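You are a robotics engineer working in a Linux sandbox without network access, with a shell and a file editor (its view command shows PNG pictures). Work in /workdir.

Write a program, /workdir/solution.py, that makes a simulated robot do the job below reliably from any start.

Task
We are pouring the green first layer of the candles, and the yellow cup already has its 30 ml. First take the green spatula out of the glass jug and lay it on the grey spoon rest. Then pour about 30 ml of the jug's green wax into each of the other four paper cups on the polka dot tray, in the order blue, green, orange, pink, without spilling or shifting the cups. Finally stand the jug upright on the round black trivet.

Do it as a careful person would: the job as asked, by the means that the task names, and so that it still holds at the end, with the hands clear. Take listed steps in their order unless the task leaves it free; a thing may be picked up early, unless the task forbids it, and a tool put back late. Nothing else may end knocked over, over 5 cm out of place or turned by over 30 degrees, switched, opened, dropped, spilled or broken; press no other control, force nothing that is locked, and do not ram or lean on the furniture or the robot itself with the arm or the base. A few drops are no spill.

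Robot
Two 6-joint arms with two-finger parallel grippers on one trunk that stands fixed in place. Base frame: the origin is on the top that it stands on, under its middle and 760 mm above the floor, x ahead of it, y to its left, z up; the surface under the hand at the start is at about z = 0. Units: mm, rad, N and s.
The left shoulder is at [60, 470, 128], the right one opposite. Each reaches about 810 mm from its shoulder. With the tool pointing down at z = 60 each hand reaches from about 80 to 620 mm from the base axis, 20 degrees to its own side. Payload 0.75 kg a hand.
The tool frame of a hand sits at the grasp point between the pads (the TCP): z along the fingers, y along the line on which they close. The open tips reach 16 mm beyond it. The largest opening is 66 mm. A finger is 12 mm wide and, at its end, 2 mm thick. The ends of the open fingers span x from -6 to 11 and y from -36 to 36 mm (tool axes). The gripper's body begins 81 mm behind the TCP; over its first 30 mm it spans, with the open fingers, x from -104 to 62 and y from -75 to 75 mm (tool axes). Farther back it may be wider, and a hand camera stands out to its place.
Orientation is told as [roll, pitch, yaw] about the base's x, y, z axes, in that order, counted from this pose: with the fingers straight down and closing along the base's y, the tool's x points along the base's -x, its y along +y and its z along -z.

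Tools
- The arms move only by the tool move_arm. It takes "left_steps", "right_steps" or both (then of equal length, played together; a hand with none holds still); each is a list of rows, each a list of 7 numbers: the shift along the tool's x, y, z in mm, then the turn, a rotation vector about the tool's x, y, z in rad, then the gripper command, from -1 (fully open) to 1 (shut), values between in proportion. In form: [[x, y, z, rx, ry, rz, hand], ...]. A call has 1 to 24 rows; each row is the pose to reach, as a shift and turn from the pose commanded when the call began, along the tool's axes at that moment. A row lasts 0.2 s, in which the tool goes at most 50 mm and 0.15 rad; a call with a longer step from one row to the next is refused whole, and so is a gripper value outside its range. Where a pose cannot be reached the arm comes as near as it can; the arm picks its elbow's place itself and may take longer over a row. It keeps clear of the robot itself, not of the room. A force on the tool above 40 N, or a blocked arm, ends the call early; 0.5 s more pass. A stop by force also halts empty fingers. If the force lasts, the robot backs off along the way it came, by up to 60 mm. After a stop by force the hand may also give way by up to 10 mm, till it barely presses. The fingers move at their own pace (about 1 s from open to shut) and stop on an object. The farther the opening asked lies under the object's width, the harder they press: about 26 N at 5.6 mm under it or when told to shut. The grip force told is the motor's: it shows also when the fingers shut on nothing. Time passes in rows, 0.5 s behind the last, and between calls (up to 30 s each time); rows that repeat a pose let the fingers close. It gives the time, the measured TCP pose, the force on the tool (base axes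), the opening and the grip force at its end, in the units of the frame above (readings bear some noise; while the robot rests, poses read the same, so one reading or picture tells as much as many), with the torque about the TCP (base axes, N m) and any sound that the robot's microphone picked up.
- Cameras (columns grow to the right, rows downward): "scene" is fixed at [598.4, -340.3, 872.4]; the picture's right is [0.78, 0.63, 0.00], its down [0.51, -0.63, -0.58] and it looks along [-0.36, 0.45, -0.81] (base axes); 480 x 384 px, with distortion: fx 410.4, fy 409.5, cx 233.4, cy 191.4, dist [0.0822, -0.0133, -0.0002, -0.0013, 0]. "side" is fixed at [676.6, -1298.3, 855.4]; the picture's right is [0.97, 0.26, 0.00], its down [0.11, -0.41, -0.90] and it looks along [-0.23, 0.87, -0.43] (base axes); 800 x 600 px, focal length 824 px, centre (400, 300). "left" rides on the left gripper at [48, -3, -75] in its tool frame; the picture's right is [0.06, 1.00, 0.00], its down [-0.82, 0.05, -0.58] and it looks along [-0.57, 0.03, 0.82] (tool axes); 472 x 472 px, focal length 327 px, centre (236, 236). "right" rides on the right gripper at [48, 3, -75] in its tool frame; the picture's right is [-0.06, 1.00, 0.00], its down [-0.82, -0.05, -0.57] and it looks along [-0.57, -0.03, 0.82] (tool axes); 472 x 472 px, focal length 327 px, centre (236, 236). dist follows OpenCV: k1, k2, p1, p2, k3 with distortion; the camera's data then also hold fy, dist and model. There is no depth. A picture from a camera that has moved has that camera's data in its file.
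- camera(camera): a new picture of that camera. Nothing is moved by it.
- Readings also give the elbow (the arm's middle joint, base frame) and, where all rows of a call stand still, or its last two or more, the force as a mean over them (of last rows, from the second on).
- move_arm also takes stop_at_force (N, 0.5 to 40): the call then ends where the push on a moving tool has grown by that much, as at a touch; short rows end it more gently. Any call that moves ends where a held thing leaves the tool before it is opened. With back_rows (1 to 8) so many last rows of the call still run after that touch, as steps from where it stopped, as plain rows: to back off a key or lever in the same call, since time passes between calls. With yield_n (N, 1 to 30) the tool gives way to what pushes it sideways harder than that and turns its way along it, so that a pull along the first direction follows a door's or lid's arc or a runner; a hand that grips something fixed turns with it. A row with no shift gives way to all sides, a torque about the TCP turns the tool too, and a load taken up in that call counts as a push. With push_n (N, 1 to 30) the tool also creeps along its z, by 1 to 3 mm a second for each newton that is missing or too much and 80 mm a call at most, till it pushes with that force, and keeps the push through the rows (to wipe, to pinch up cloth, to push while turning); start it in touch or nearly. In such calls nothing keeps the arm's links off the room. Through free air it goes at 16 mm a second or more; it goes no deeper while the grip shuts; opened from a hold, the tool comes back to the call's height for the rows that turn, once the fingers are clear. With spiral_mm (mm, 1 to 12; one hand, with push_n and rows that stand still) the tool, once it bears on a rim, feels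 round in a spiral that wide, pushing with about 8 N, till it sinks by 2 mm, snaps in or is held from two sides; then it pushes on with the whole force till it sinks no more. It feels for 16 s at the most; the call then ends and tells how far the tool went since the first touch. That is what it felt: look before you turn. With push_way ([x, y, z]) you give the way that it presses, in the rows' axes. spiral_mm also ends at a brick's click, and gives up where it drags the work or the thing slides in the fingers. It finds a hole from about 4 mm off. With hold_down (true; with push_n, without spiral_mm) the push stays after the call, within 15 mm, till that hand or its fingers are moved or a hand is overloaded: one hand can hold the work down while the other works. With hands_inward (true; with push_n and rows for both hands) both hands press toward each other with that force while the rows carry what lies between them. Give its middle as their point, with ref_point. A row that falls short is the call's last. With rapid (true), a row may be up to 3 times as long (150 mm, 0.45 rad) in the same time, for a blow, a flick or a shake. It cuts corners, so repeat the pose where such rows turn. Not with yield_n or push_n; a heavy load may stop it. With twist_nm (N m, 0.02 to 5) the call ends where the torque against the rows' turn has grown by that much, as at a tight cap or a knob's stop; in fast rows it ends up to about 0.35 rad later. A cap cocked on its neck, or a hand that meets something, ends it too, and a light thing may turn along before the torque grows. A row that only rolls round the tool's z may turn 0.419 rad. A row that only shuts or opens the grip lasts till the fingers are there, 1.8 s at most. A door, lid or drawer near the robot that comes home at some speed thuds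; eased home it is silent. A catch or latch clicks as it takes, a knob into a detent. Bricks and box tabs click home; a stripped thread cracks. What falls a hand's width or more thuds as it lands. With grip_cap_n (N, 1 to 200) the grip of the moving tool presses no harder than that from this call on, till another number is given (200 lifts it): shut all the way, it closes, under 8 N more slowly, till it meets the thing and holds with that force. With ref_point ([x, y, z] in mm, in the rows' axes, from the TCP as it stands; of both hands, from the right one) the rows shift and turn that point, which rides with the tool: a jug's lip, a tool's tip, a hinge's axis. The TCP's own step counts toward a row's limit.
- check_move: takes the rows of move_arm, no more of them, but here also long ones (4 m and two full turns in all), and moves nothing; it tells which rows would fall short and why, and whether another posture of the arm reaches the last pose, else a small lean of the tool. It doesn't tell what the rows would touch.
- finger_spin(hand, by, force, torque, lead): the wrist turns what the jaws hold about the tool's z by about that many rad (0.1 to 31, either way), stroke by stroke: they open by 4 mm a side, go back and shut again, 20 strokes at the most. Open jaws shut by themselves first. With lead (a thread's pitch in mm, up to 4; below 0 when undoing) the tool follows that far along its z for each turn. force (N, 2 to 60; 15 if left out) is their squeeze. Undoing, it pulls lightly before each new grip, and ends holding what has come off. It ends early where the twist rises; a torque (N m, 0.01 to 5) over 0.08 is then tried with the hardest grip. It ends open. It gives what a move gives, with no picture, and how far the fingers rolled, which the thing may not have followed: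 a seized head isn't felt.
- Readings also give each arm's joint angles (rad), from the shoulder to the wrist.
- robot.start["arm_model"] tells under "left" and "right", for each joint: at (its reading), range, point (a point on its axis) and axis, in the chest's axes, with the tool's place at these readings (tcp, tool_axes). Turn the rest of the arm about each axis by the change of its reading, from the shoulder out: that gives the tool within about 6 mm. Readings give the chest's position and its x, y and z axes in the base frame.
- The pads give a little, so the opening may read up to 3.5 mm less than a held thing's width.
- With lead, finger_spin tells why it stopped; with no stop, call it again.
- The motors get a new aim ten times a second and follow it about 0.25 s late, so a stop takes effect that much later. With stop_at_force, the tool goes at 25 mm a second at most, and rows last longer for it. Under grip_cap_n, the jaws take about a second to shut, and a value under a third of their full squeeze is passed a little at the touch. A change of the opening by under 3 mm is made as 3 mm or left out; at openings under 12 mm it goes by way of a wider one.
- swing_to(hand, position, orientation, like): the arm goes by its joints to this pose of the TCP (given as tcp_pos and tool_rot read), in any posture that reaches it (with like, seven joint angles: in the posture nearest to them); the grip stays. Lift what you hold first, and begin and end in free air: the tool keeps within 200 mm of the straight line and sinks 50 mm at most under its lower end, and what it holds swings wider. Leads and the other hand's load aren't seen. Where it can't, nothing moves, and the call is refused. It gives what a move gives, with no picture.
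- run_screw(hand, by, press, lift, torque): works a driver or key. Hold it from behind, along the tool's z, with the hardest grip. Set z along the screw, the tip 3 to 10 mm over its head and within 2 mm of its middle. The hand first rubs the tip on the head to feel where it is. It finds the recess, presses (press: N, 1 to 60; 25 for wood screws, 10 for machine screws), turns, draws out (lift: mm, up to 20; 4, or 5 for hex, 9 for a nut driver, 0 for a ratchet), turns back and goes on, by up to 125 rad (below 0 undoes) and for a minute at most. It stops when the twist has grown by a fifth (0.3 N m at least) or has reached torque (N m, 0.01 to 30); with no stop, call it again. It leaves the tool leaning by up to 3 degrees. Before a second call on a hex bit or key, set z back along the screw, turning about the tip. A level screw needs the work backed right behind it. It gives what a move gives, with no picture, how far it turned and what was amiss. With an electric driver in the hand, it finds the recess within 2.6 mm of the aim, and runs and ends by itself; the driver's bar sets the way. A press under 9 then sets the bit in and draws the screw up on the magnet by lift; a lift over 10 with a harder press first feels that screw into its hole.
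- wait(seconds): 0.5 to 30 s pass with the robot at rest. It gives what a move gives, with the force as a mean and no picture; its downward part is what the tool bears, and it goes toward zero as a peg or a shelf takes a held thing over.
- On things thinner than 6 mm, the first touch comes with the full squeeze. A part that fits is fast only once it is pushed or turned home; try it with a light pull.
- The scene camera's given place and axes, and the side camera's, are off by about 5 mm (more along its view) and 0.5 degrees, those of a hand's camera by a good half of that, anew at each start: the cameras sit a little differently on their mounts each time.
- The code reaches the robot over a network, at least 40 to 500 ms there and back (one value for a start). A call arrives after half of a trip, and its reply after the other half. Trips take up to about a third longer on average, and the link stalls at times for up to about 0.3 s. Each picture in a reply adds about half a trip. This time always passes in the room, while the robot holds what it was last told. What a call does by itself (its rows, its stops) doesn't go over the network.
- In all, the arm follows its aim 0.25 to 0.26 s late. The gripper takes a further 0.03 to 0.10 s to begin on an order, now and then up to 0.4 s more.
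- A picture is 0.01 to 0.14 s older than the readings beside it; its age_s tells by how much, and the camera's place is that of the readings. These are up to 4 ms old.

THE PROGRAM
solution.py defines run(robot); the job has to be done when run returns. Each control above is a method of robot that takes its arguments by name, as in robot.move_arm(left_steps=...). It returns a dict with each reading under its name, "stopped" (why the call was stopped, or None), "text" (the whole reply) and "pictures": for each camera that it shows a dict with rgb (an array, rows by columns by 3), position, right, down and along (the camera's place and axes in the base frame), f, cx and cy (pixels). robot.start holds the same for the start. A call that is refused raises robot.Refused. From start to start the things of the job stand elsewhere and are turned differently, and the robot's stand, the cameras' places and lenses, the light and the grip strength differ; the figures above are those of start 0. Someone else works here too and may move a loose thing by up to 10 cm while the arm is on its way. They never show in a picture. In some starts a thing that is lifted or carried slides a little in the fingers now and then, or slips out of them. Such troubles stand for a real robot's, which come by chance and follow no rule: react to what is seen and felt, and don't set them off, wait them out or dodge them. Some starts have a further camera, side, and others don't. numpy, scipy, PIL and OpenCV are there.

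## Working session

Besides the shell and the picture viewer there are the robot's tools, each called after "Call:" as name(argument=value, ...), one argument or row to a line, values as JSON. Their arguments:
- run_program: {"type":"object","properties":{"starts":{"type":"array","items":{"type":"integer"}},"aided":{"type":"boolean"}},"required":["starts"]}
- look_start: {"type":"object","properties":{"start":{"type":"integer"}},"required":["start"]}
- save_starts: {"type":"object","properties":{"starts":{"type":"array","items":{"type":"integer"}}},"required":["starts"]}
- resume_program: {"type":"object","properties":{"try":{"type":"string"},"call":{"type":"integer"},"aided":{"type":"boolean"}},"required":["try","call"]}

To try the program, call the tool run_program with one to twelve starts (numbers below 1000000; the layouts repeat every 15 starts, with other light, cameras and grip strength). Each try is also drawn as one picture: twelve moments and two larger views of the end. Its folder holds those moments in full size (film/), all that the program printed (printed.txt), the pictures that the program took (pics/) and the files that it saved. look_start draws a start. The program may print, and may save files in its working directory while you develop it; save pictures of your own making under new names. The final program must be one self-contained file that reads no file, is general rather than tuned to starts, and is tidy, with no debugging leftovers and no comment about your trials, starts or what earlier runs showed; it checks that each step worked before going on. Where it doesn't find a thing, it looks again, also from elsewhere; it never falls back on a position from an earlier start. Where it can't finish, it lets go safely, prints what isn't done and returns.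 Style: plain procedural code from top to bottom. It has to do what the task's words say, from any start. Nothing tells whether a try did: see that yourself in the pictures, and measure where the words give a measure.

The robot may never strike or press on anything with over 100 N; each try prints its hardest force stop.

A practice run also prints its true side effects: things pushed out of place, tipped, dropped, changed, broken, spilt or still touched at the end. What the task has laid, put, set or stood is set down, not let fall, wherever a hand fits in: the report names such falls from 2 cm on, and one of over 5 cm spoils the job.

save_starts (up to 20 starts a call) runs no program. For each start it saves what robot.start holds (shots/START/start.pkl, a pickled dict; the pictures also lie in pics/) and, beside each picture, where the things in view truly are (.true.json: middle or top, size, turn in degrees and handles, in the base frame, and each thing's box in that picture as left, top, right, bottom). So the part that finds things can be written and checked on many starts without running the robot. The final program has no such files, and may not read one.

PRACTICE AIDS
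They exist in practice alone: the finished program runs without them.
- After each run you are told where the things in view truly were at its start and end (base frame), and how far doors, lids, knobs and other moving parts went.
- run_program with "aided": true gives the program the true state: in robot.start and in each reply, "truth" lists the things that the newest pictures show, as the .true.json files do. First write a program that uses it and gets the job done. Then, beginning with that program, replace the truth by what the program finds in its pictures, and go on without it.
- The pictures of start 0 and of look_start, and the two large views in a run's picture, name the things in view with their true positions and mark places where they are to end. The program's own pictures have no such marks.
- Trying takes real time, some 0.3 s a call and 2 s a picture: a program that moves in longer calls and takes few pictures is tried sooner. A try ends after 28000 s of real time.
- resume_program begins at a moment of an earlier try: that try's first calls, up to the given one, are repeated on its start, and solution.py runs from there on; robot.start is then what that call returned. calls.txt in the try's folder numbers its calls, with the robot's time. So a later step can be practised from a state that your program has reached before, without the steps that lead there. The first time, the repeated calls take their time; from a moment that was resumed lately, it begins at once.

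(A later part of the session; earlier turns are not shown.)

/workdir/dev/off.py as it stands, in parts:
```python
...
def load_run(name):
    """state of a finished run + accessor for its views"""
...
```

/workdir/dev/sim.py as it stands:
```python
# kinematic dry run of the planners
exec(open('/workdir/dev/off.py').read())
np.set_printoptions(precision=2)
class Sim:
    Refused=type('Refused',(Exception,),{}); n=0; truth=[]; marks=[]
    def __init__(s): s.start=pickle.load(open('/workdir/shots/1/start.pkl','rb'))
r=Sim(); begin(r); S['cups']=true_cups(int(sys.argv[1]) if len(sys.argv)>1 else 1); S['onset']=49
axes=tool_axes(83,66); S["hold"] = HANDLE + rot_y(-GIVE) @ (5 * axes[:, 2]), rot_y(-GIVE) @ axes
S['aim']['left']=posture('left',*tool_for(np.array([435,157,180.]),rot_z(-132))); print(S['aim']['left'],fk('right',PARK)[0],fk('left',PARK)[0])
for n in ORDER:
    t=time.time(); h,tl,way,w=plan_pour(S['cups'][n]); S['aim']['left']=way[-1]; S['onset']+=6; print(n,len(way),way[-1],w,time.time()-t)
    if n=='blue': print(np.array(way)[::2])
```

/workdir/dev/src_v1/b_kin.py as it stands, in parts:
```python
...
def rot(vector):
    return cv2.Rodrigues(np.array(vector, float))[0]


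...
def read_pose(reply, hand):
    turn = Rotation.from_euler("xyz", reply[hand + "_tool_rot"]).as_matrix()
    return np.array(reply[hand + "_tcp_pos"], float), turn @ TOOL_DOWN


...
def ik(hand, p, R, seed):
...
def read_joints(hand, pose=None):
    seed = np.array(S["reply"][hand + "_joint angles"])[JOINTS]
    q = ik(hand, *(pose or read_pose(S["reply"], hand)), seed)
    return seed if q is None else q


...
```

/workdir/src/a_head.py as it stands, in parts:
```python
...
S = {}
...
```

```bash
cd /workdir; cat runs/012_start7/dbg.txt | cut -c1-230; ls runs/012_start7; cat runs/012_start7/printed.txt | tail -20
```

```text
[25] cups blue:[331.6 -59.1   0. ] green:[ 207.7 -100.6    0. ] orange:[282.3  48.9   0. ] pink:[389.2  26.8   0. ] yellow:[ 315.7 -149.4    0. ] (right [-1.9  0.4 -0.6] [ 1.6  0.4 -0.2 -3.4 -0.1 -1.4]) (left [-0.4 -2.1  1.9] [ 0.
[30] find spoon rest [263. 264.   0.] [261. 270.   0.] 92.0 score 0.80
[30]   found [260.4 272.    0. ] 90.1
[38] find jug [434. 156.   0.] [434. 156.   0.] -128.0 score 0.42
[38]   found [434.3 156.1   0. ] -131.2
[40] spatula in jug [446.4 195.4  95. ] [15.4 51.8 84.2] share 0.84
[44] at spatula 37 0 [0.5 0.6 2.3] share 0.96
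[49] gripped 17.7 [-0.2  0.9  0.4]
[58] still there spoon rest [-5.2 -8.7  0. ] moved 10.4 share 0.68
[59] spatula in hand [-4.6 -0.1 -6.2] [ 6.8 -0.8  0.4] share 0.97
[65] down [0.3 0.2 0.3]
[73] on rest [-67.4   3.   19.4] [82.6  4.1 17.4] score 0.75 share 1.00
[81] find jug [434.3 156.1   0. ] [434.3 156.1   0. ] -128.0 score 0.45
[81]   found [434.4 156.    0. ] -131.1
[81] fill (155.0 150.0 149.1) 48.2
[88] still there jug [-3.8 -0.9 -0. ] moved 6.1 share 0.53
[96] gripped 83 66 9.9 [ 0.4 -2.2 -0.5]
[103]     jug model [448.5 170.4  76. ] -130.8 -0.0 0.1 w 9.1 truth (((450.0 172.0 77.0) -131.0 3))
[105] plan -129 slack 0.27 320 0 60 22 way 0.21 watch 0.42
[111]     jug model [397.9  21.4 247.7] -129.2 32.2 0.4 w 9.1 truth (((400.0 23.0 249.0) -130.0 33))
[111] cup blue [-0.1  0.5 -0.1]
[116]     jug model [397.5  21.9 240.8] -128.8 42.3 -0.0 w 9.1 truth (((399.0 23.0 242.0) -130.0 43))
[117]   t 225.2 tilt 42.2 42.3 ml 0.0 False [-10.7   0.6 220.5]
[119]   t 226.6 tilt 43.0 42.6 ml 0.0 False [-11.6   1.1 219.9]
[121]   t 227.7 tilt 43.8 43.5 ml 0.0 False [-11.4   1.1 219. ]
[123]   t 228.8 tilt 44.6 44.2 ml 0.0 False [-11.1   0.8 217.5]
[125]   t 230.0 tilt 45.4 44.9 ml 0.0 False [-11.8   0.6 216.9]
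[127]   t 231.1 tilt 46.2 46.1 ml 0.0 False [-12.1   1.1 214.6]
[129]   t 232.2 tilt 47.0 46.8 ml 0.0 False [-11.8   1.  213.5]
[131]   t 233.3 tilt 47.8 47.5 ml 0.0 False [-11.5   1.6 213.7]
[133]   t 234.4 tilt 48.6 48.4 ml 0.0 True [-11.2   1.  210.9]
[135]   t 235.6 tilt 49.0 48.4 ml 0.0 True [-11.1   1.5 211.2]
[137]   t 236.7 tilt 49.4 48.9 ml 5.9 True [-11.3   0.7 210.5]
[139]   t 237.8 tilt 49.8 49.4 ml 10.7 True [-11.6   1.  209. ]
[141]   t 239.0 tilt 50.2 49.5 ml 15.4 True [-10.6   0.8 209.6]
[143]   t 240.1 tilt 50.6 49.9 ml 18.0 True [-10.5   1.1 209.6]
[145]   t 241.2 tilt 51.0 50.4 ml 20.2 True [-11.1   1.2 208.3]
[147]   t 242.4 tilt 51.2 50.5 ml 24.7 True [-11.6   1.8 208.6]
[149]   t 243.5 tilt 51.4 50.9 ml 28.4 True [-11.6   1.3 208.4]
[149]     jug model [395.9  19.2 242.5] -128.6 50.9 0.0 w 9.1 truth (((397.0 20.0 244.0) -130.0 52))
[152] poured blue 35.9
[154] plan -159 slack 0.14 320 40 60 14 way 0.18 watch 0.22
[160]     jug model [306.1 -63.5 245.5] -159.0 35.2 -0.2 w 9.1 truth (((309.0 -62.0 247.0) -161.0 36))
[160] cup green [ 0.2 -0.5 -0.2]
[165]     jug model [302.9 -65.1 233.8] -159.0 45.0 -0.8 w 9.1 truth (((305.0 -64.0 236.0) -162.0 46))
[166]   t 269.4 tilt 45.4 45.0 ml 0.0 False [ -8.9   0.6 209.1]
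[168]   t 270.8 tilt 46.2 46.1 ml 0.0 False [-10.9   0.7 207.9]
[170]   t 271.9 tilt 47.0 46.8 ml 0.0 False [-10.7   0.9 207.7]
[172]   t 273.0 tilt 47.8 47.4 ml 0.0 False [-10.5   1.2 207.2]
[174]   t 274.2 tilt 48.6 48.2 ml 0.0 False [-10.8   1.4 206.6]
[176]   t 275.3 tilt 49.4 48.9 ml 0.0 False [-10.7   1.3 206. ]
[178]   t 276.4 tilt 50.2 50.1 ml 0.0 False [-10.    2.4 204.9]
[180]   t 277.6 tilt 51.0 50.7 ml 0.0 False [ -9.4   2.8 205. ]
[182]   t 278.7 tilt 51.8 51.6 ml 0.0 False [ -9.3   2.5 203.6]
[184]   t 279.8 tilt 52.6 52.1 ml 0.0 True [ -9.9   3.2 203.7]
[186]   t 281.0 tilt 53.0 52.5 ml 0.8 True [ -9.4   1.6 202.1]
[188]   t 282.1 tilt 53.4 53.0 ml 5.7 True [ -8.9   2.3 202.2]
[190]   t 283.3 tilt 53.8 53.5 ml 6.2 True [ -9.8   3.1 202.5]
[192]   t 284.4 tilt 54.2 53.8 ml 9.3 True [ -9.5   1.5 201.7]
[194]   t 285.5 tilt 54.6 54.1 ml 13.0 True [ -9.1   3.2 202.8]
[196]   t 286.7 tilt 55.0 54.6 ml 16.7 True [ -9.    2.5 201.9]
[198]   t 287.8 tilt 55.4 55.0 ml 19.5 True [ -9.    2.5 201.5]
[200]   t 288.9 tilt 55.6 55.3 ml 20.8 True [ -8.5   3.  201.6]
[202]   t 290.1 tilt 55.8 55.3 ml 25.2 True [ -8.3   2.5 201.6]
[204]   t 291.2 tilt 56.0 55.2 ml 25.4 True [ -7.6   2.  201.5]
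[206]   t 292.3 tilt 56.2 55.6 ml 29.2 True [ -8.8   2.4 201.3]
[206]     jug model [297.4 -68.2 242.6] -158.9 55.6 0.6 w 9.1 truth (((299.0 -67.0 245.0) -161.0 56))
[209] poured green 37.0
[211] plan -129 slack 0.30 320 0 56 22 way 0.18 watch 0.13
[217]     jug model [346.7 132.1 252.8] -128.8 40.0 0.3 w 9.1 truth (((348.0 134.0 254.0) -130.0 41))
[217] cup orange [-1.   0.2  0. ]
[222]     jug model [345.6 125.3 243.7] -129.2 50.0 0.2 w 9.1 truth (((347.0 127.0 245.0) -131.0 51))
[223]   t 321.4 tilt 50.2 50.0 ml 0.0 False [ -9.1   1.  210.9]
[225]   t 322.8 tilt 51.0 50.7 ml 0.0 False [ -9.6   1.9 211. ]
[227]   t 323.9 tilt 51.8 51.4 ml 0.0 False [-10.    1.6 210.7]
[229]   t 325.1 tilt 52.6 52.0 ml 0.0 False [ -8.9   0.7 206.9]
[231]   t 326.2 tilt 53.4 52.9 ml 0.0 False [ -9.2   1.4 206. ]
[233]   t 327.3 tilt 54.2 53.4 ml 0.0 False [ -9.2   1.2 205. ]
[235]   t 328.5 tilt 55.0 54.4 ml 0.0 False [ -9.3   1.  202.8]
[237]   t 329.6 tilt 55.8 54.9 ml 0.0 False [ -8.9   0.6 201.4]
[239]   t 330.7 tilt 56.6 56.1 ml 0.0 False [ -9.4   0.2 199.7]
[241]   t 331.9 tilt 57.4 56.8 ml 0.0 False [ -8.8   0.3 198.7]
[243]   t 333.0 tilt 58.2 57.6 ml 0.0 True [ -9.3   0.5 197. ]
[245]   t 334.1 tilt 58.6 57.7 ml 0.0 True [ -9.    0.9 197.4]
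[247]   t 335.2 tilt 59.0 58.2 ml 4.3 True [ -8.7   0.1 195.9]
[249]   t 336.4 tilt 59.4 58.7 ml 5.2 True [ -8.8   0.9 196.3]
[251]   t 337.5 tilt 59.8 58.9 ml 11.7 True [ -8.8   0.8 196.2]
[253]   t 338.6 tilt 60.2 59.2 ml 12.2 True [ -7.6   0.1 194.8]
[255]   t 339.7 tilt 60.6 60.0 ml 16.7 True [ -8.4   0.1 193.3]
[257]   t 340.9 tilt 61.0 60.0 ml 19.3 True [ -8.3   0.5 193.7]
[259]   t 342.0 tilt 61.2 60.4 ml 18.2 True [ -8.6   0.2 192.3]
[261]   t 343.1 tilt 61.4 60.3 ml 19.2 True [ -8.4   0.8 192.8]
[263]   t 344.3 tilt 61.6 60.9 ml 22.2 True [ -9.    1.2 192.1]
[265]   t 345.4 tilt 61.8 61.0 ml 22.9 True [ -8.9   1.7 192.7]
[267]   t 346.5 tilt 62.0 61.1 ml 23.1 True [ -8.5   1.7 193. ]
[269]   t 347.7 tilt 62.2 61.4 ml 26.5 True [ -8.2   1.9 193.3]
[271]   t 348.8 tilt 62.4 61.6 ml 27.6 True [ -7.7   1.7 193.4]
[271]     jug model [339.9 117.2 243.6] -129.5 61.6 0.7 w 8.9 truth (((341.0 119.0 245.0) -132.0 62))
[274] poured orange 34.1
[276] plan -123 slack 0.34 320 0 56 8 way 0.36 watch 0.24
[282]     jug model [444.9 110.9 251.4] -123.2 46.2 -0.0 w 8.9 truth (((445.0 113.0 253.0) -126.0 47))
[282] cup pink [-0.5  1.3 -0.3]
[287]     jug model [441.8 106.6 242. ] -122.8 56.3 0.1 w 8.9 truth (((442.0 108.0 244.0) -126.0 57))
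[288]   t 374.9 tilt 56.4 56.3 ml 0.0 False [ -9.6   1.1 199.6]
[290]   t 376.2 tilt 57.2 56.9 ml 0.0 False [-10.    1.9 199.4]
[292]   t 377.3 tilt 58.0 57.6 ml 0.0 False [-10.2   1.7 197.7]
[294]   t 378.4 tilt 58.8 58.3 ml 0.0 False [ -9.1   1.4 195.5]
[296]   t 379.6 tilt 59.6 59.3 ml 0.0 False [ -9.2   1.7 194.6]
[298]   t 380.7 tilt 60.4 59.8 ml 0.0 False [ -9.8   1.7 193.5]
[300]   t 381.8 tilt 61.2 61.1 ml 0.0 False [ -9.9   2.1 190.8]
[302]   t 383.0 tilt 62.0 61.7 ml 0.0 False [ -9.2   1.  190. ]
[304]   t 384.1 tilt 62.8 62.7 ml 0.0 False [-10.1   1.6 189.4]
[306]   t 385.3 tilt 63.6 63.2 ml 0.0 True [ -9.2   1.  188.3]
[308]   t 386.4 tilt 64.0 63.3 ml 0.0 True [ -9.1   1.5 187.3]
[310]   t 387.5 tilt 64.4 64.3 ml 1.4 True [-10.2   1.4 186.3]
[312]   t 388.9 tilt 64.8 64.4 ml 1.7 True [ -9.5   2.  187. ]
[314]   t 390.0 tilt 65.2 64.8 ml 7.3 True [ -9.7   1.5 185.6]
[316]   t 391.2 tilt 65.6 65.3 ml 6.2 True [ -9.4   2.4 185.2]
[318]   t 392.4 tilt 66.0 65.7 ml 10.5 True [ -9.2   1.5 184.9]
[320]   t 393.5 tilt 66.4 65.8 ml 10.2 True [ -8.6   1.9 183.7]
[322]   t 394.6 tilt 66.8 66.2 ml 11.0 True [ -8.8   1.5 182.7]
[324]   t 395.8 tilt 67.2 66.8 ml 12.3 True [ -9.    2.8 183.3]
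[326]   t 397.0 tilt 67.6 67.3 ml 15.5 True [ -9.1   1.8 181.9]
[328]   t 398.3 tilt 68.0 67.3 ml 18.5 True [ -8.2   2.4 182.6]
[330]   t 399.4 tilt 68.2 67.8 ml 16.3 True [ -9.    2.9 182.7]
[332]   t 400.6 tilt 68.6 67.9 ml 16.8 True [ -8.9   2.8 182.7]
[334]   t 401.7 tilt 69.0 68.5 ml 17.6 True [ -9.2   3.4 181.5]
[336]   t 402.8 tilt 69.4 68.9 ml 16.4 True [ -9.3   2.1 180. ]
[338]   t 403.9 tilt 69.8 69.3 ml 19.5 True [ -8.6   1.7 178.5]
[340]   t 405.1 tilt 70.0 69.2 ml 21.1 True [ -7.9   2.6 179.5]
[342]   t 406.2 tilt 70.2 69.8 ml 20.8 True [ -8.3   2.7 180.1]
[344]   t 407.3 tilt 70.4 69.8 ml 29.1 True [ -8.2   2.8 180.1]
[344]     jug model [435.6  94.4 241.4] -123.2 69.8 0.9 w 8.9 truth (((436.0 96.0 243.0) -126.0 70))
[347] poured pink 29.4
[352] find trivet [578.  45.   0.] [574.  39.   0.] 0.0 score 0.68
[352]   found [574.7  39.7  -0. ] 6.4
[352] stand -95 slack 0.21 9
[361]     jug model [575.6  60.4 104.5] -94.9 0.6 -0.5 w 8.9 truth (((576.0 63.0 105.0) -96.0 1))
[366]   down 8 [-0.8 -0.7  9.9] -0.2
[367]     jug model [575.7  58.1  76.8] -95.3 -0.2 0.0 w 8.9 truth (((576.0 61.0 77.0) -97.0 1))
[368]   down 4 [-0.6 -1.4  5.9] -0.3
[369]     jug model [575.9  57.5  72.8] -95.3 -0.3 -0.0 w 8.9 truth (((576.0 61.0 73.0) -97.0 1))
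[370]   down 0 [-0.2 -1.9  2.5] -0.3
[371]     jug model [576.3  57.   69.4] -95.3 -0.3 0.0 w 8.9 truth (((576.0 60.0 70.0) -97.0 1))
[372]   down -3 [ 0.2 -2.5  0.9] -0.5
[373]     jug model [576.6  56.6  67.7] -95.3 -0.5 0.2 w 8.9 truth (((577.0 60.0 68.0) -97.0 1))
[374]   down -6 [ 0.7 -3.   1. ] -0.9
[375]     jug model [577.1  56.4  67.7] -95.2 -0.9 0.2 w 8.9 truth (((577.0 60.0 68.0) -97.0 1))
[379]     jug model [535.4  68.3 216.3] -94.9 1.1 -2.0 w 22.0 truth (((578.0 66.0 67.0) -77.0 0))
[380] end ([576.5  46.5  18.7] [[-0.1  1.   0. ] [-1.  -0.1 -0. ] [-0.  -0.   1. ]] 0.7)
[387] fill [580.6  46.2  18. ] 0.6 (3.3 5.0 6.5)
cpu 26 robot 481 calls 387
calls.txt
dbg.txt
film
film.png
log.pkl
marks.pkl
pics
printed.txt
solution.py
state.pkl
```

```bash
cd /workdir; cat dev/v8.py; python dev/v8.py; cat runs/012_start7/calls.txt | awk 'NR%10==1' | cut -c1-100; python dev/sim.py 1 | tail -22
```

```text
exec(open('/workdir/dev/off.py').read())
ECHO=False
log,V=load_run('012_start7')
def unrolled(view,p):
    floor, floor_radius, top, top_radius = CUP_INSIDE
    c = camera_pose(view)[0]
    heights = np.arange(45,0,-0.25)
    radii = floor_radius + (top_radius - floor_radius) * (heights - floor) / (top - floor)
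    angle = np.radians(bearing(p - c) + np.arange(-80, 80, .5))
    wall = p + radii[:, None, None] * np.c_[np.cos(angle), np.sin(angle), 0 * angle] + heights[:, None, None] * UP
    uv=project(view,wall).astype(np.float32); im=np.uint8(cv2.remap(view['rgb'],uv[...,0],uv[...,1],cv2.INTER_CUBIC).clip(0,255)[...,::-1]).copy()
    im[int((45-19.9)*4),::4]=(0,255,255); im[int((45-7.6)*4),::8]=(0,0,255)
    return im
ims=[]
for i,n in [(111,'blue'),(139,'blue'),(145,'blue'),(149,'blue'),(152,'blue'),(206,'yellow'),(198,'green'),(202,'green'),(206,'green'),(209,'green'),(160,'yellow'),(259,'orange'),(267,'orange'),(271,'orange'),(274,'orange'),(282,'pink'),(330,'pink'),(342,'pink'),(344,'pink'),(347,'pink'),(13,'yellow'),(15,'yellow'),(10,'yellow'),(350,'blue'),(350,'yellow')]:
    while log[i][0]!='camera': i+=1
    v=V(i); p=see_cup(n,v); 
    if p is None: p=S['cups'][n]
    im=unrolled(v,p); cv2.putText(im,f'{i} {n} {wax_in(v,p,CUP_INSIDE):.1f}',(3,14),0,0.5,(0,0,0),1); ims.append(im)
cv2.imwrite('/workdir/view/a.png',tile(ims,5))
1 4.2 s move_arm
11 20.0 s move_arm
21 37.4 s camera
31 53.7 s camera
41 80.7 s move_arm
51 97.3 s wait
61 115.9 s move_arm
71 136.5 s camera
81 159.6 s camera
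91 185.3 s move_arm
101 197.6 s move_arm
111 219.6 s camera
121 227.9 s camera
131 233.5 s camera
141 239.1 s camera
151 247.7 s wait
161 266.2 s move_arm
171 273.0 s move_arm
181 278.7 s move_arm
191 284.4 s move_arm
201 290.1 s move_arm
211 301.7 s move_arm
221 321.4 s move_arm
231 326.3 s camera
241 332.0 s camera
251 337.6 s camera
261 343.3 s camera
271 348.9 s camera
281 369.1 s move_arm
291 377.3 s move_arm
301 383.0 s move_arm
311 388.9 s move_arm
321 394.6 s move_arm
331 400.6 s move_arm
341 406.2 s move_arm
351 421.1 s move_arm
361 450.2 s camera
371 460.2 s camera
381 474.4 s move_arm
[ 0.33  0.    1.95  1.41  0.53 -1.52] [ 324.91 -443.66  326.93] [324.89 443.22 326.99]
[0] plan -129 slack 0.27 320 0 60 22 way 0.22 watch 0.42
blue 22 [ 0.95  0.09  1.64 -0.87  0.43  0.46] [ 1.02 -0.04  1.4  -0.04  1.49  0.13] 0.6050586700439453
[[ 0.33 -0.    1.95  1.4   0.52 -1.52]
 [ 0.37 -0.02  1.93  1.33  0.49 -1.44]
 [ 0.43 -0.04  1.88  1.15  0.43 -1.28]
 [ 0.5  -0.06  1.83  0.9   0.38 -1.05]
 [ 0.57 -0.06  1.78  0.61  0.35 -0.79]
 [ 0.64 -0.05  1.73  0.29  0.34 -0.51]
 [ 0.72 -0.03  1.7  -0.02  0.35 -0.24]
 [ 0.79 -0.01  1.67 -0.31  0.36  0.  ]
 [ 0.86  0.03  1.66 -0.57  0.38  0.21]
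 [ 0.91  0.06  1.65 -0.75  0.41  0.37]
 [ 0.94  0.08  1.65 -0.86  0.43  0.45]]
[0] plan -147 slack 0.15 320 20 60 11 way 0.18 watch 0.16
green 11 [ 1.02  0.04  1.69 -0.52  0.3  -0.06] [ 1.25 -0.16  1.53 -0.09  1.49  0.32] 0.634056806564331
[0] plan -132 slack 0.27 320 20 60 11 way 0.18 watch 0.17
orange 11 [ 0.9  -0.28  2.03 -0.94  0.41  0.3 ] [ 1.16  0.27  0.98  0.01  1.59 -0.03] 0.7683258056640625
[0] plan -123 slack 0.34 320 0 56 7 way 0.29 watch 0.23
pink 7 [ 0.86 -0.    1.73 -1.09  0.54  0.37] [ 0.97  0.23  1.08  0.01  1.46 -0.02] 0.5680174827575684
```

View /workdir/view/a.png

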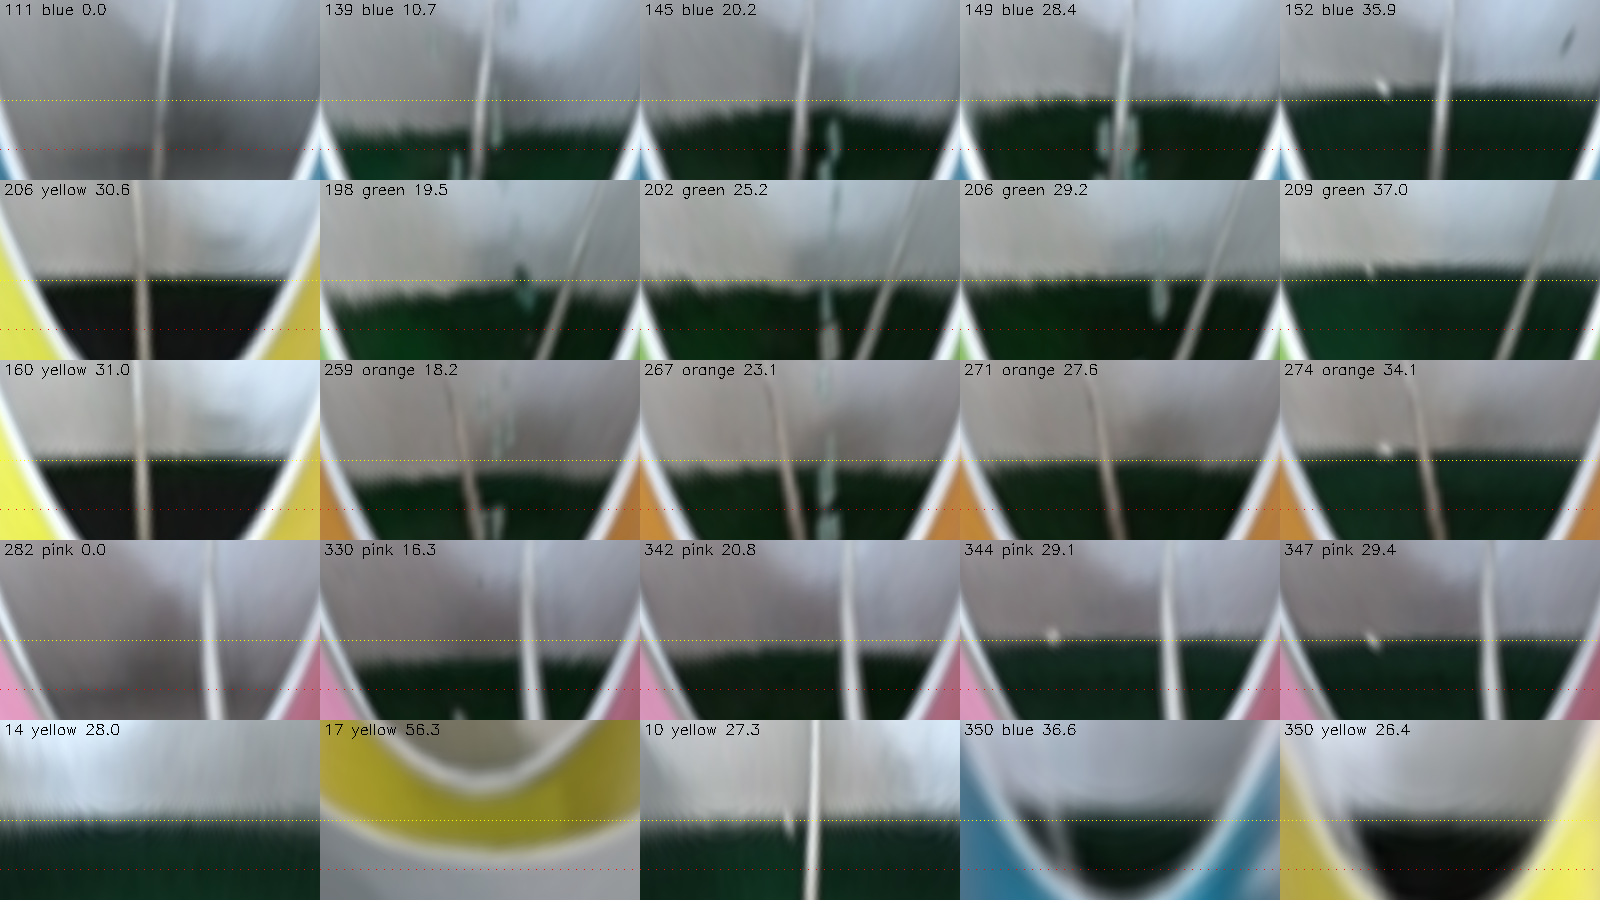

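```bash
cd /workdir; cat > dev/lag.py <<'E'
# lag.py RUN a b : commanded minus read joint angles (mrad) of the left arm, and the commanded step
exec(open('/workdir/dev/off.py').read())
log,V=load_run(sys.argv[1]); a,b=int(sys.argv[2]),int(sys.argv[3])
p,R=read_pose(log[0][2],'left'); prev=None; pq=None
np.set_printoptions(precision=0,linewidth=220)
for i,(n,kw,rep) in enumerate(log):
    if n!='move_arm' or 'left_steps' not in kw or isinstance(rep,str): continue
    r=np.array(kw['left_steps'][-1]); p,R=p+R@r[:3],R@rot(r[3:6])
    S['reply']=rep
    if rep['stopped'] or 'out of reach' in rep['text']: p,R=read_pose(rep,'left')
    q=read_joints('left'); c=ik('left',p,R,q)
    if a<=i<=b: print(i,len(kw['left_steps']),'lag',1000*(c-q),'dcmd',1000*(c-prev),'dq',1000*(q-pq),'tcp-cmd',read_pose(rep,'left')[0]-p,'w',rep['left_gripper_width'],'F',np.array(rep['left_contact_force']))
    prev=c; pq=q
E
python dev/lag.py 012_start7 355 380; echo; python dev/lag.py 012_start7 82 104; echo; python dev/lag.py 012_start7 56 68
```

```text
355 24 lag [  1.  -8.  -2. -27. -11.  37.] dcmd [ -81.  196. -192.   83.  -39.  426.] dq [ -84.  201. -202.  107.  -36.  407.] tcp-cmd [-0.  1. -8.] w 8.9 F [-13.  10.  -5.]
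356 13 lag [  2.  -3.  10. -13.  12.  29.] dcmd [   0.  152.  179. -700.  -43.  770.] dq [  -1.  148.  167. -713.  -66.  778.] tcp-cmd [ 1. -2.  0.] w 8.9 F [ 2. -2.  2.]
357 2 lag [  1. -10.  15. -27.  10.  36.] dcmd [-1. -6. 20.  4.  9.  8.] dq [ 0.  1. 14. 18. 11.  0.] tcp-cmd [ 2. -3. -2.] w 8.9 F [ 4. -2. -1.]
358 2 lag [ -0. -16.  17. -35.  10.  41.] dcmd [ -1.  -6.   8. -11.  -0.   7.] dq [-0. -0.  6. -3. -1.  2.] tcp-cmd [ 1. -3. -6.] w 8.9 F [ 5. -4. -1.]
359 2 lag [ -0. -22.  12. -31.   7.  41.] dcmd [-1. -6.  2. -8.  0.  5.] dq [ -1.   0.   7. -12.   4.   5.] tcp-cmd [  1.  -2. -11.] w 8.9 F [ 4. -2. -3.]
362 7 lag [  0.  -3.  11. -16.  11.  25.] dcmd [   0.   57.   19. -154.   23.  171.] dq [  -1.   39.   21. -170.   19.  187.] tcp-cmd [ 1. -2. -0.] w 8.9 F [ 4. -2.  2.]
363 2 lag [  1.  -7.   5. -14.   9.  24.] dcmd [  0.   9.  -5.  15.   1. -13.] dq [ -0.  13.   0.  13.   3. -12.] tcp-cmd [ 0. -1. -4.] w 8.9 F [-6.  6. -0.]
364 2 lag [  1.  -9.   1. -28.   5.  37.] dcmd [ 1. -2. -6.  4. -2. -3.] dq [  1.   0.  -1.  18.   2. -15.] tcp-cmd [-1.  1. -8.] w 8.9 F [-10.   8.  -0.]
365 2 lag [  1. -11.  -4. -19.   5.  27.] dcmd [  0.  -2.  -4. -12.  -4.  10.] dq [ -0.   0.  -0. -21.  -4.  20.] tcp-cmd [ -1.   2. -10.] w 8.9 F [-10.   7.   1.]
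366 4 lag [  1.  -5.  -0. -22.  11.  31.] dcmd [  0.  12.   2. -27.   5.  30.] dq [ -0.   5.  -1. -24.  -0.  26.] tcp-cmd [-1.  1. -5.] w 8.9 F [-6.  5.  1.]
368 3 lag [  1.  -6.   2. -25.  12.  32.] dcmd [  0.   8.   2. -18.   4.  20.] dq [  0.   9.  -1. -15.   3.  18.] tcp-cmd [-1.  0. -6.] w 8.9 F [-7.  6.  2.]
370 3 lag [  1.  -6.   5. -25.  13.  34.] dcmd [  0.   8.   1. -17.   4.  19.] dq [ -0.   9.  -2. -16.   3.  17.] tcp-cmd [-0. -0. -5.] w 8.9 F [-6.  4.  2.]
372 3 lag [  1.  -6.   6. -22.  12.  29.] dcmd [  0.   6.   1. -12.   3.  14.] dq [  0.   5.  -0. -16.   4.  20.] tcp-cmd [ 0. -1. -4.] w 8.9 F [-4.  4.  2.]
374 3 lag [  1.  -2.   7. -26.  13.  28.] dcmd [  0.   6.   1. -12.   3.  14.] dq [-0.  2. -0. -8.  2. 15.] tcp-cmd [ 0. -1. -1.] w 8.9 F [-5.  6.  4.]
376 1 lag [  2.  -2.   6. -20.  14.  21.] dcmd [ 0.  0. -0.  0.  0. -0.] dq [-0.  0.  1. -6. -0.  6.] tcp-cmd [ 0. -1. -2.] w 22.0 F [ 2. -1.  0.]
377 8 lag [  7. -36.  16.  -0.  15.   4.] dcmd [  46. -138.  183.  -13.   52.   49.] dq [  41. -104.  172.  -33.   50.   66.] tcp-cmd [  3.  -1. -16.] w 22.0 F [ 14. -10.  -8.]
378 11 lag [  1. -34.  -7.  -5.   2.  -1.] dcmd [   -1.  -239.  -213.   887.   -32. -1003.] dq [   5. -240. -189.  892.  -18. -998.] tcp-cmd [  2.  -2. -23.] w 22.0 F [ 1. -0. -6.]

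82 24 lag [ -1. -27.  10.   5.  -9.  -6.] dcmd [ -212.  -254.   448.   590.  -516. -1155.] dq [ -208.  -246.   449.   584.  -513. -1142.] tcp-cmd [  2.  -2. -10.] w 22.0 F [15. -9.  5.]
83 24 lag [  4. -24.   7.  -9. -18.   4.] dcmd [ -277.  -285.   586.   772.  -676. -1512.] dq [ -283.  -288.   589.   786.  -667. -1522.] tcp-cmd [ 3. -2. -7.] w 22.0 F [14. -4.  1.]
84 12 lag [  3.   8.   8.  12.   1. -11.] dcmd [    0.   383.   242.   961.   173. -1122.] dq [    2.   351.   241.   941.   155. -1106.] tcp-cmd [ 2. -0.  6.] w 22.0 F [ 2. -1.  6.]
85 2 lag [  3.   7.   9.   9.  -5. -10.] dcmd [ 2.  7.  7. 10.  1. -9.] dq [  2.   7.   6.  13.   6. -11.] tcp-cmd [ 3. -1.  7.] w 22.0 F [4. 1. 5.]
86 2 lag [ 3.  6.  7.  4. -9. -9.] dcmd [ 1.  0.  2. -1. -5. -0.] dq [ 1.  2.  4.  4. -1. -1.] tcp-cmd [ 3. -1.  6.] w 22.0 F [2. 1. 5.]
89 8 lag [ 2.  7. -9.  3. -9. -7.] dcmd [ 50.  99. -99.  66. -20. -31.] dq [ 51.  98. -83.  67. -21. -33.] tcp-cmd [-2.  0.  2.] w 22.0 F [-11.   6.   5.]
90 2 lag [-0.  6. -9.  0. -1. -9.] dcmd [ -1.  -0. -15.  -5.  -4.   2.] dq [  1.   1. -15.  -3. -12.   3.] tcp-cmd [-2.  1. -0.] w 22.0 F [-10.   4.   3.]
91 2 lag [ -1.   4.  -8.   2.   4. -14.] dcmd [-2. -1. -2. -3.  6. -1.] dq [-1.  1. -3. -4.  1.  5.] tcp-cmd [-3.  1. -2.] w 22.0 F [-7.  4.  3.]
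92 2 lag [ -3.   2.  -6.   6.   5. -14.] dcmd [-1. -2. -0.  1.  5. -5.] dq [ 1.  0. -2. -3.  4. -6.] tcp-cmd [-3. -0. -2.] w 22.0 F [-10.   2.   1.]
93 6 lag [  2.  11.  -7.  12.  -0. -19.] dcmd [ 18.  40. -43.  21. -10.  -8.] dq [ 14.  31. -43.  15.  -5.  -3.] tcp-cmd [-2.  1.  2.] w 22.0 F [-11.   6.   4.]
94 2 lag [  3.   6.  -4.  13.  -1. -13.] dcmd [ 2.  6.  1.  9. -2. -5.] dq [  1.  10.  -2.   8.  -2. -10.] tcp-cmd [-1.  1.  1.] w 22.0 F [-9.  5.  6.]
95 2 lag [  2.   2.  -1.  11.  -2. -15.] dcmd [ 1. -3.  3.  2. -1.  4.] dq [ 2.  1. -0.  3. -0.  6.] tcp-cmd [-1.  0.  0.] w 22.0 F [-8.  4.  2.]
96 1 lag [ -1.   1.  -1.   7.  -4. -39.] dcmd [ 0.  0. -0.  0.  0. -0.] dq [ 4.  1. -1.  5.  2. 24.] tcp-cmd [-1. -1.  1.] w 9.9 F [-6.  3.  5.]
99 12 lag [ -6. -38. -11.  -1.   8.  18.] dcmd [ -23.  -57.  -17. -152.   -7.  240.] dq [ -18.  -18.   -7. -144.  -19.  183.] tcp-cmd [ -7.   0. -24.] w 9.1 F [ -2.  -1. -16.]
100 2 lag [ -3. -42. -13.   7.  10.  16.] dcmd [ -7. -38.  -6. -11.   8.  28.] dq [-10. -34.  -4. -20.   6.  29.] tcp-cmd [ -6.   1. -27.] w 9.1 F [ -1.  -0. -14.]
101 2 lag [ -1. -39. -10.   6.  11.  14.] dcmd [ 1. -9. -2.  5.  3.  3.] dq [ -2. -12.  -5.   6.   1.   5.] tcp-cmd [ -4.   2. -25.] w 9.1 F [  2.  -1. -14.]
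102 2 lag [ -1. -36.  -7.   6.  14.  10.] dcmd [ 2.  1.  2. -0.  1. -2.] dq [ 2. -1. -1.  0. -2.  2.] tcp-cmd [ -3.   2. -23.] w 9.1 F [  6.  -1. -12.]
104 16 lag [  1. -40. -17.   3.   3.  21.] dcmd [  -0. -317. -196. -805. -143.  937.] dq [  -2. -313. -187. -803. -131.  926.] tcp-cmd [  2.   0. -27.] w 9.1 F [  1.   0. -13.]

56 2 lag [ -0.  12.  -8. -11.   2.   2.] dcmd [-5.  3. -6. -1.  4. -5.] dq [-1.  5. -1. -2. -1.  2.] tcp-cmd [-2. -1.  1.] w 17.7 F [-9. -1. -3.]
60 7 lag [ -1.   9.   6. -10.  -3.   8.] dcmd [   0.  116.   91.   79. -173. -139.] dq [   1.  120.   78.   78. -167. -145.] tcp-cmd [ 2. -2.  4.] w 17.7 F [1. 0. 7.]
61 2 lag [ -5.   3.   8. -10.  -2.  10.] dcmd [-4. -4.  7.  1. -0. -2.] dq [-0.  1.  5.  2. -2. -5.] tcp-cmd [ 3. -3.  3.] w 17.7 F [ 3. -1.  6.]
62 2 lag [-3. -4.  8. -9. -2. 10.] dcmd [-4. -6.  3. -0.  1.  2.] dq [-5.  1.  2. -1.  2.  3.] tcp-cmd [ 3. -2.  2.] w 17.7 F [ 7. -3.  1.]
63 2 lag [  0. -10.   8.  -9.  -2.  10.] dcmd [ 1. -6.  1.  1. -0. -0.] dq [-3. -0.  2.  1. -1. -1.] tcp-cmd [ 2. -2.  0.] w 17.7 F [ 8. -3.  1.]
64 6 lag [-0. 11.  9. -7. -9.  2.] dcmd [  0.  45.  23.  35. -54. -53.] dq [  0.  24.  21.  33. -47. -45.] tcp-cmd [ 3. -2.  5.] w 17.7 F [2. 1. 9.]
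65 2 lag [  2.  14.   5. -14.  -3.   6.] dcmd [ 3. 12.  1.  2. -6. -7.] dq [  1.   9.   5.   9. -12. -11.] tcp-cmd [ 3. -2.  5.] w 17.7 F [2. 3. 8.]
66 1 lag [  1.  13.   5. -14.  -2.   6.] dcmd [-0. -0. -0. -0.  0.  0.] dq [ 1.  1.  0.  1. -1. -0.] tcp-cmd [ 3. -2.  5.] w 27.6 F [ 2.  1. -2.]
67 8 lag [ -0. -15. -12. -14.   1.  12.] dcmd [-116. -135.  -73. -105.  222.   56.] dq [-114. -107.  -57. -105.  220.   49.] tcp-cmd [-4. -2. -5.] w 27.6 F [  0.  -2. -11.]
68 11 lag [ 12. -12. -13. -10.  -1.  11.] dcmd [   1. -166. -451.  -71.  531.  302.] dq [ -11. -169. -449.  -75.  533.  303.] tcp-cmd [ 0.  1. -5.] w 27.6 F [ 2. -1. -9.]
```

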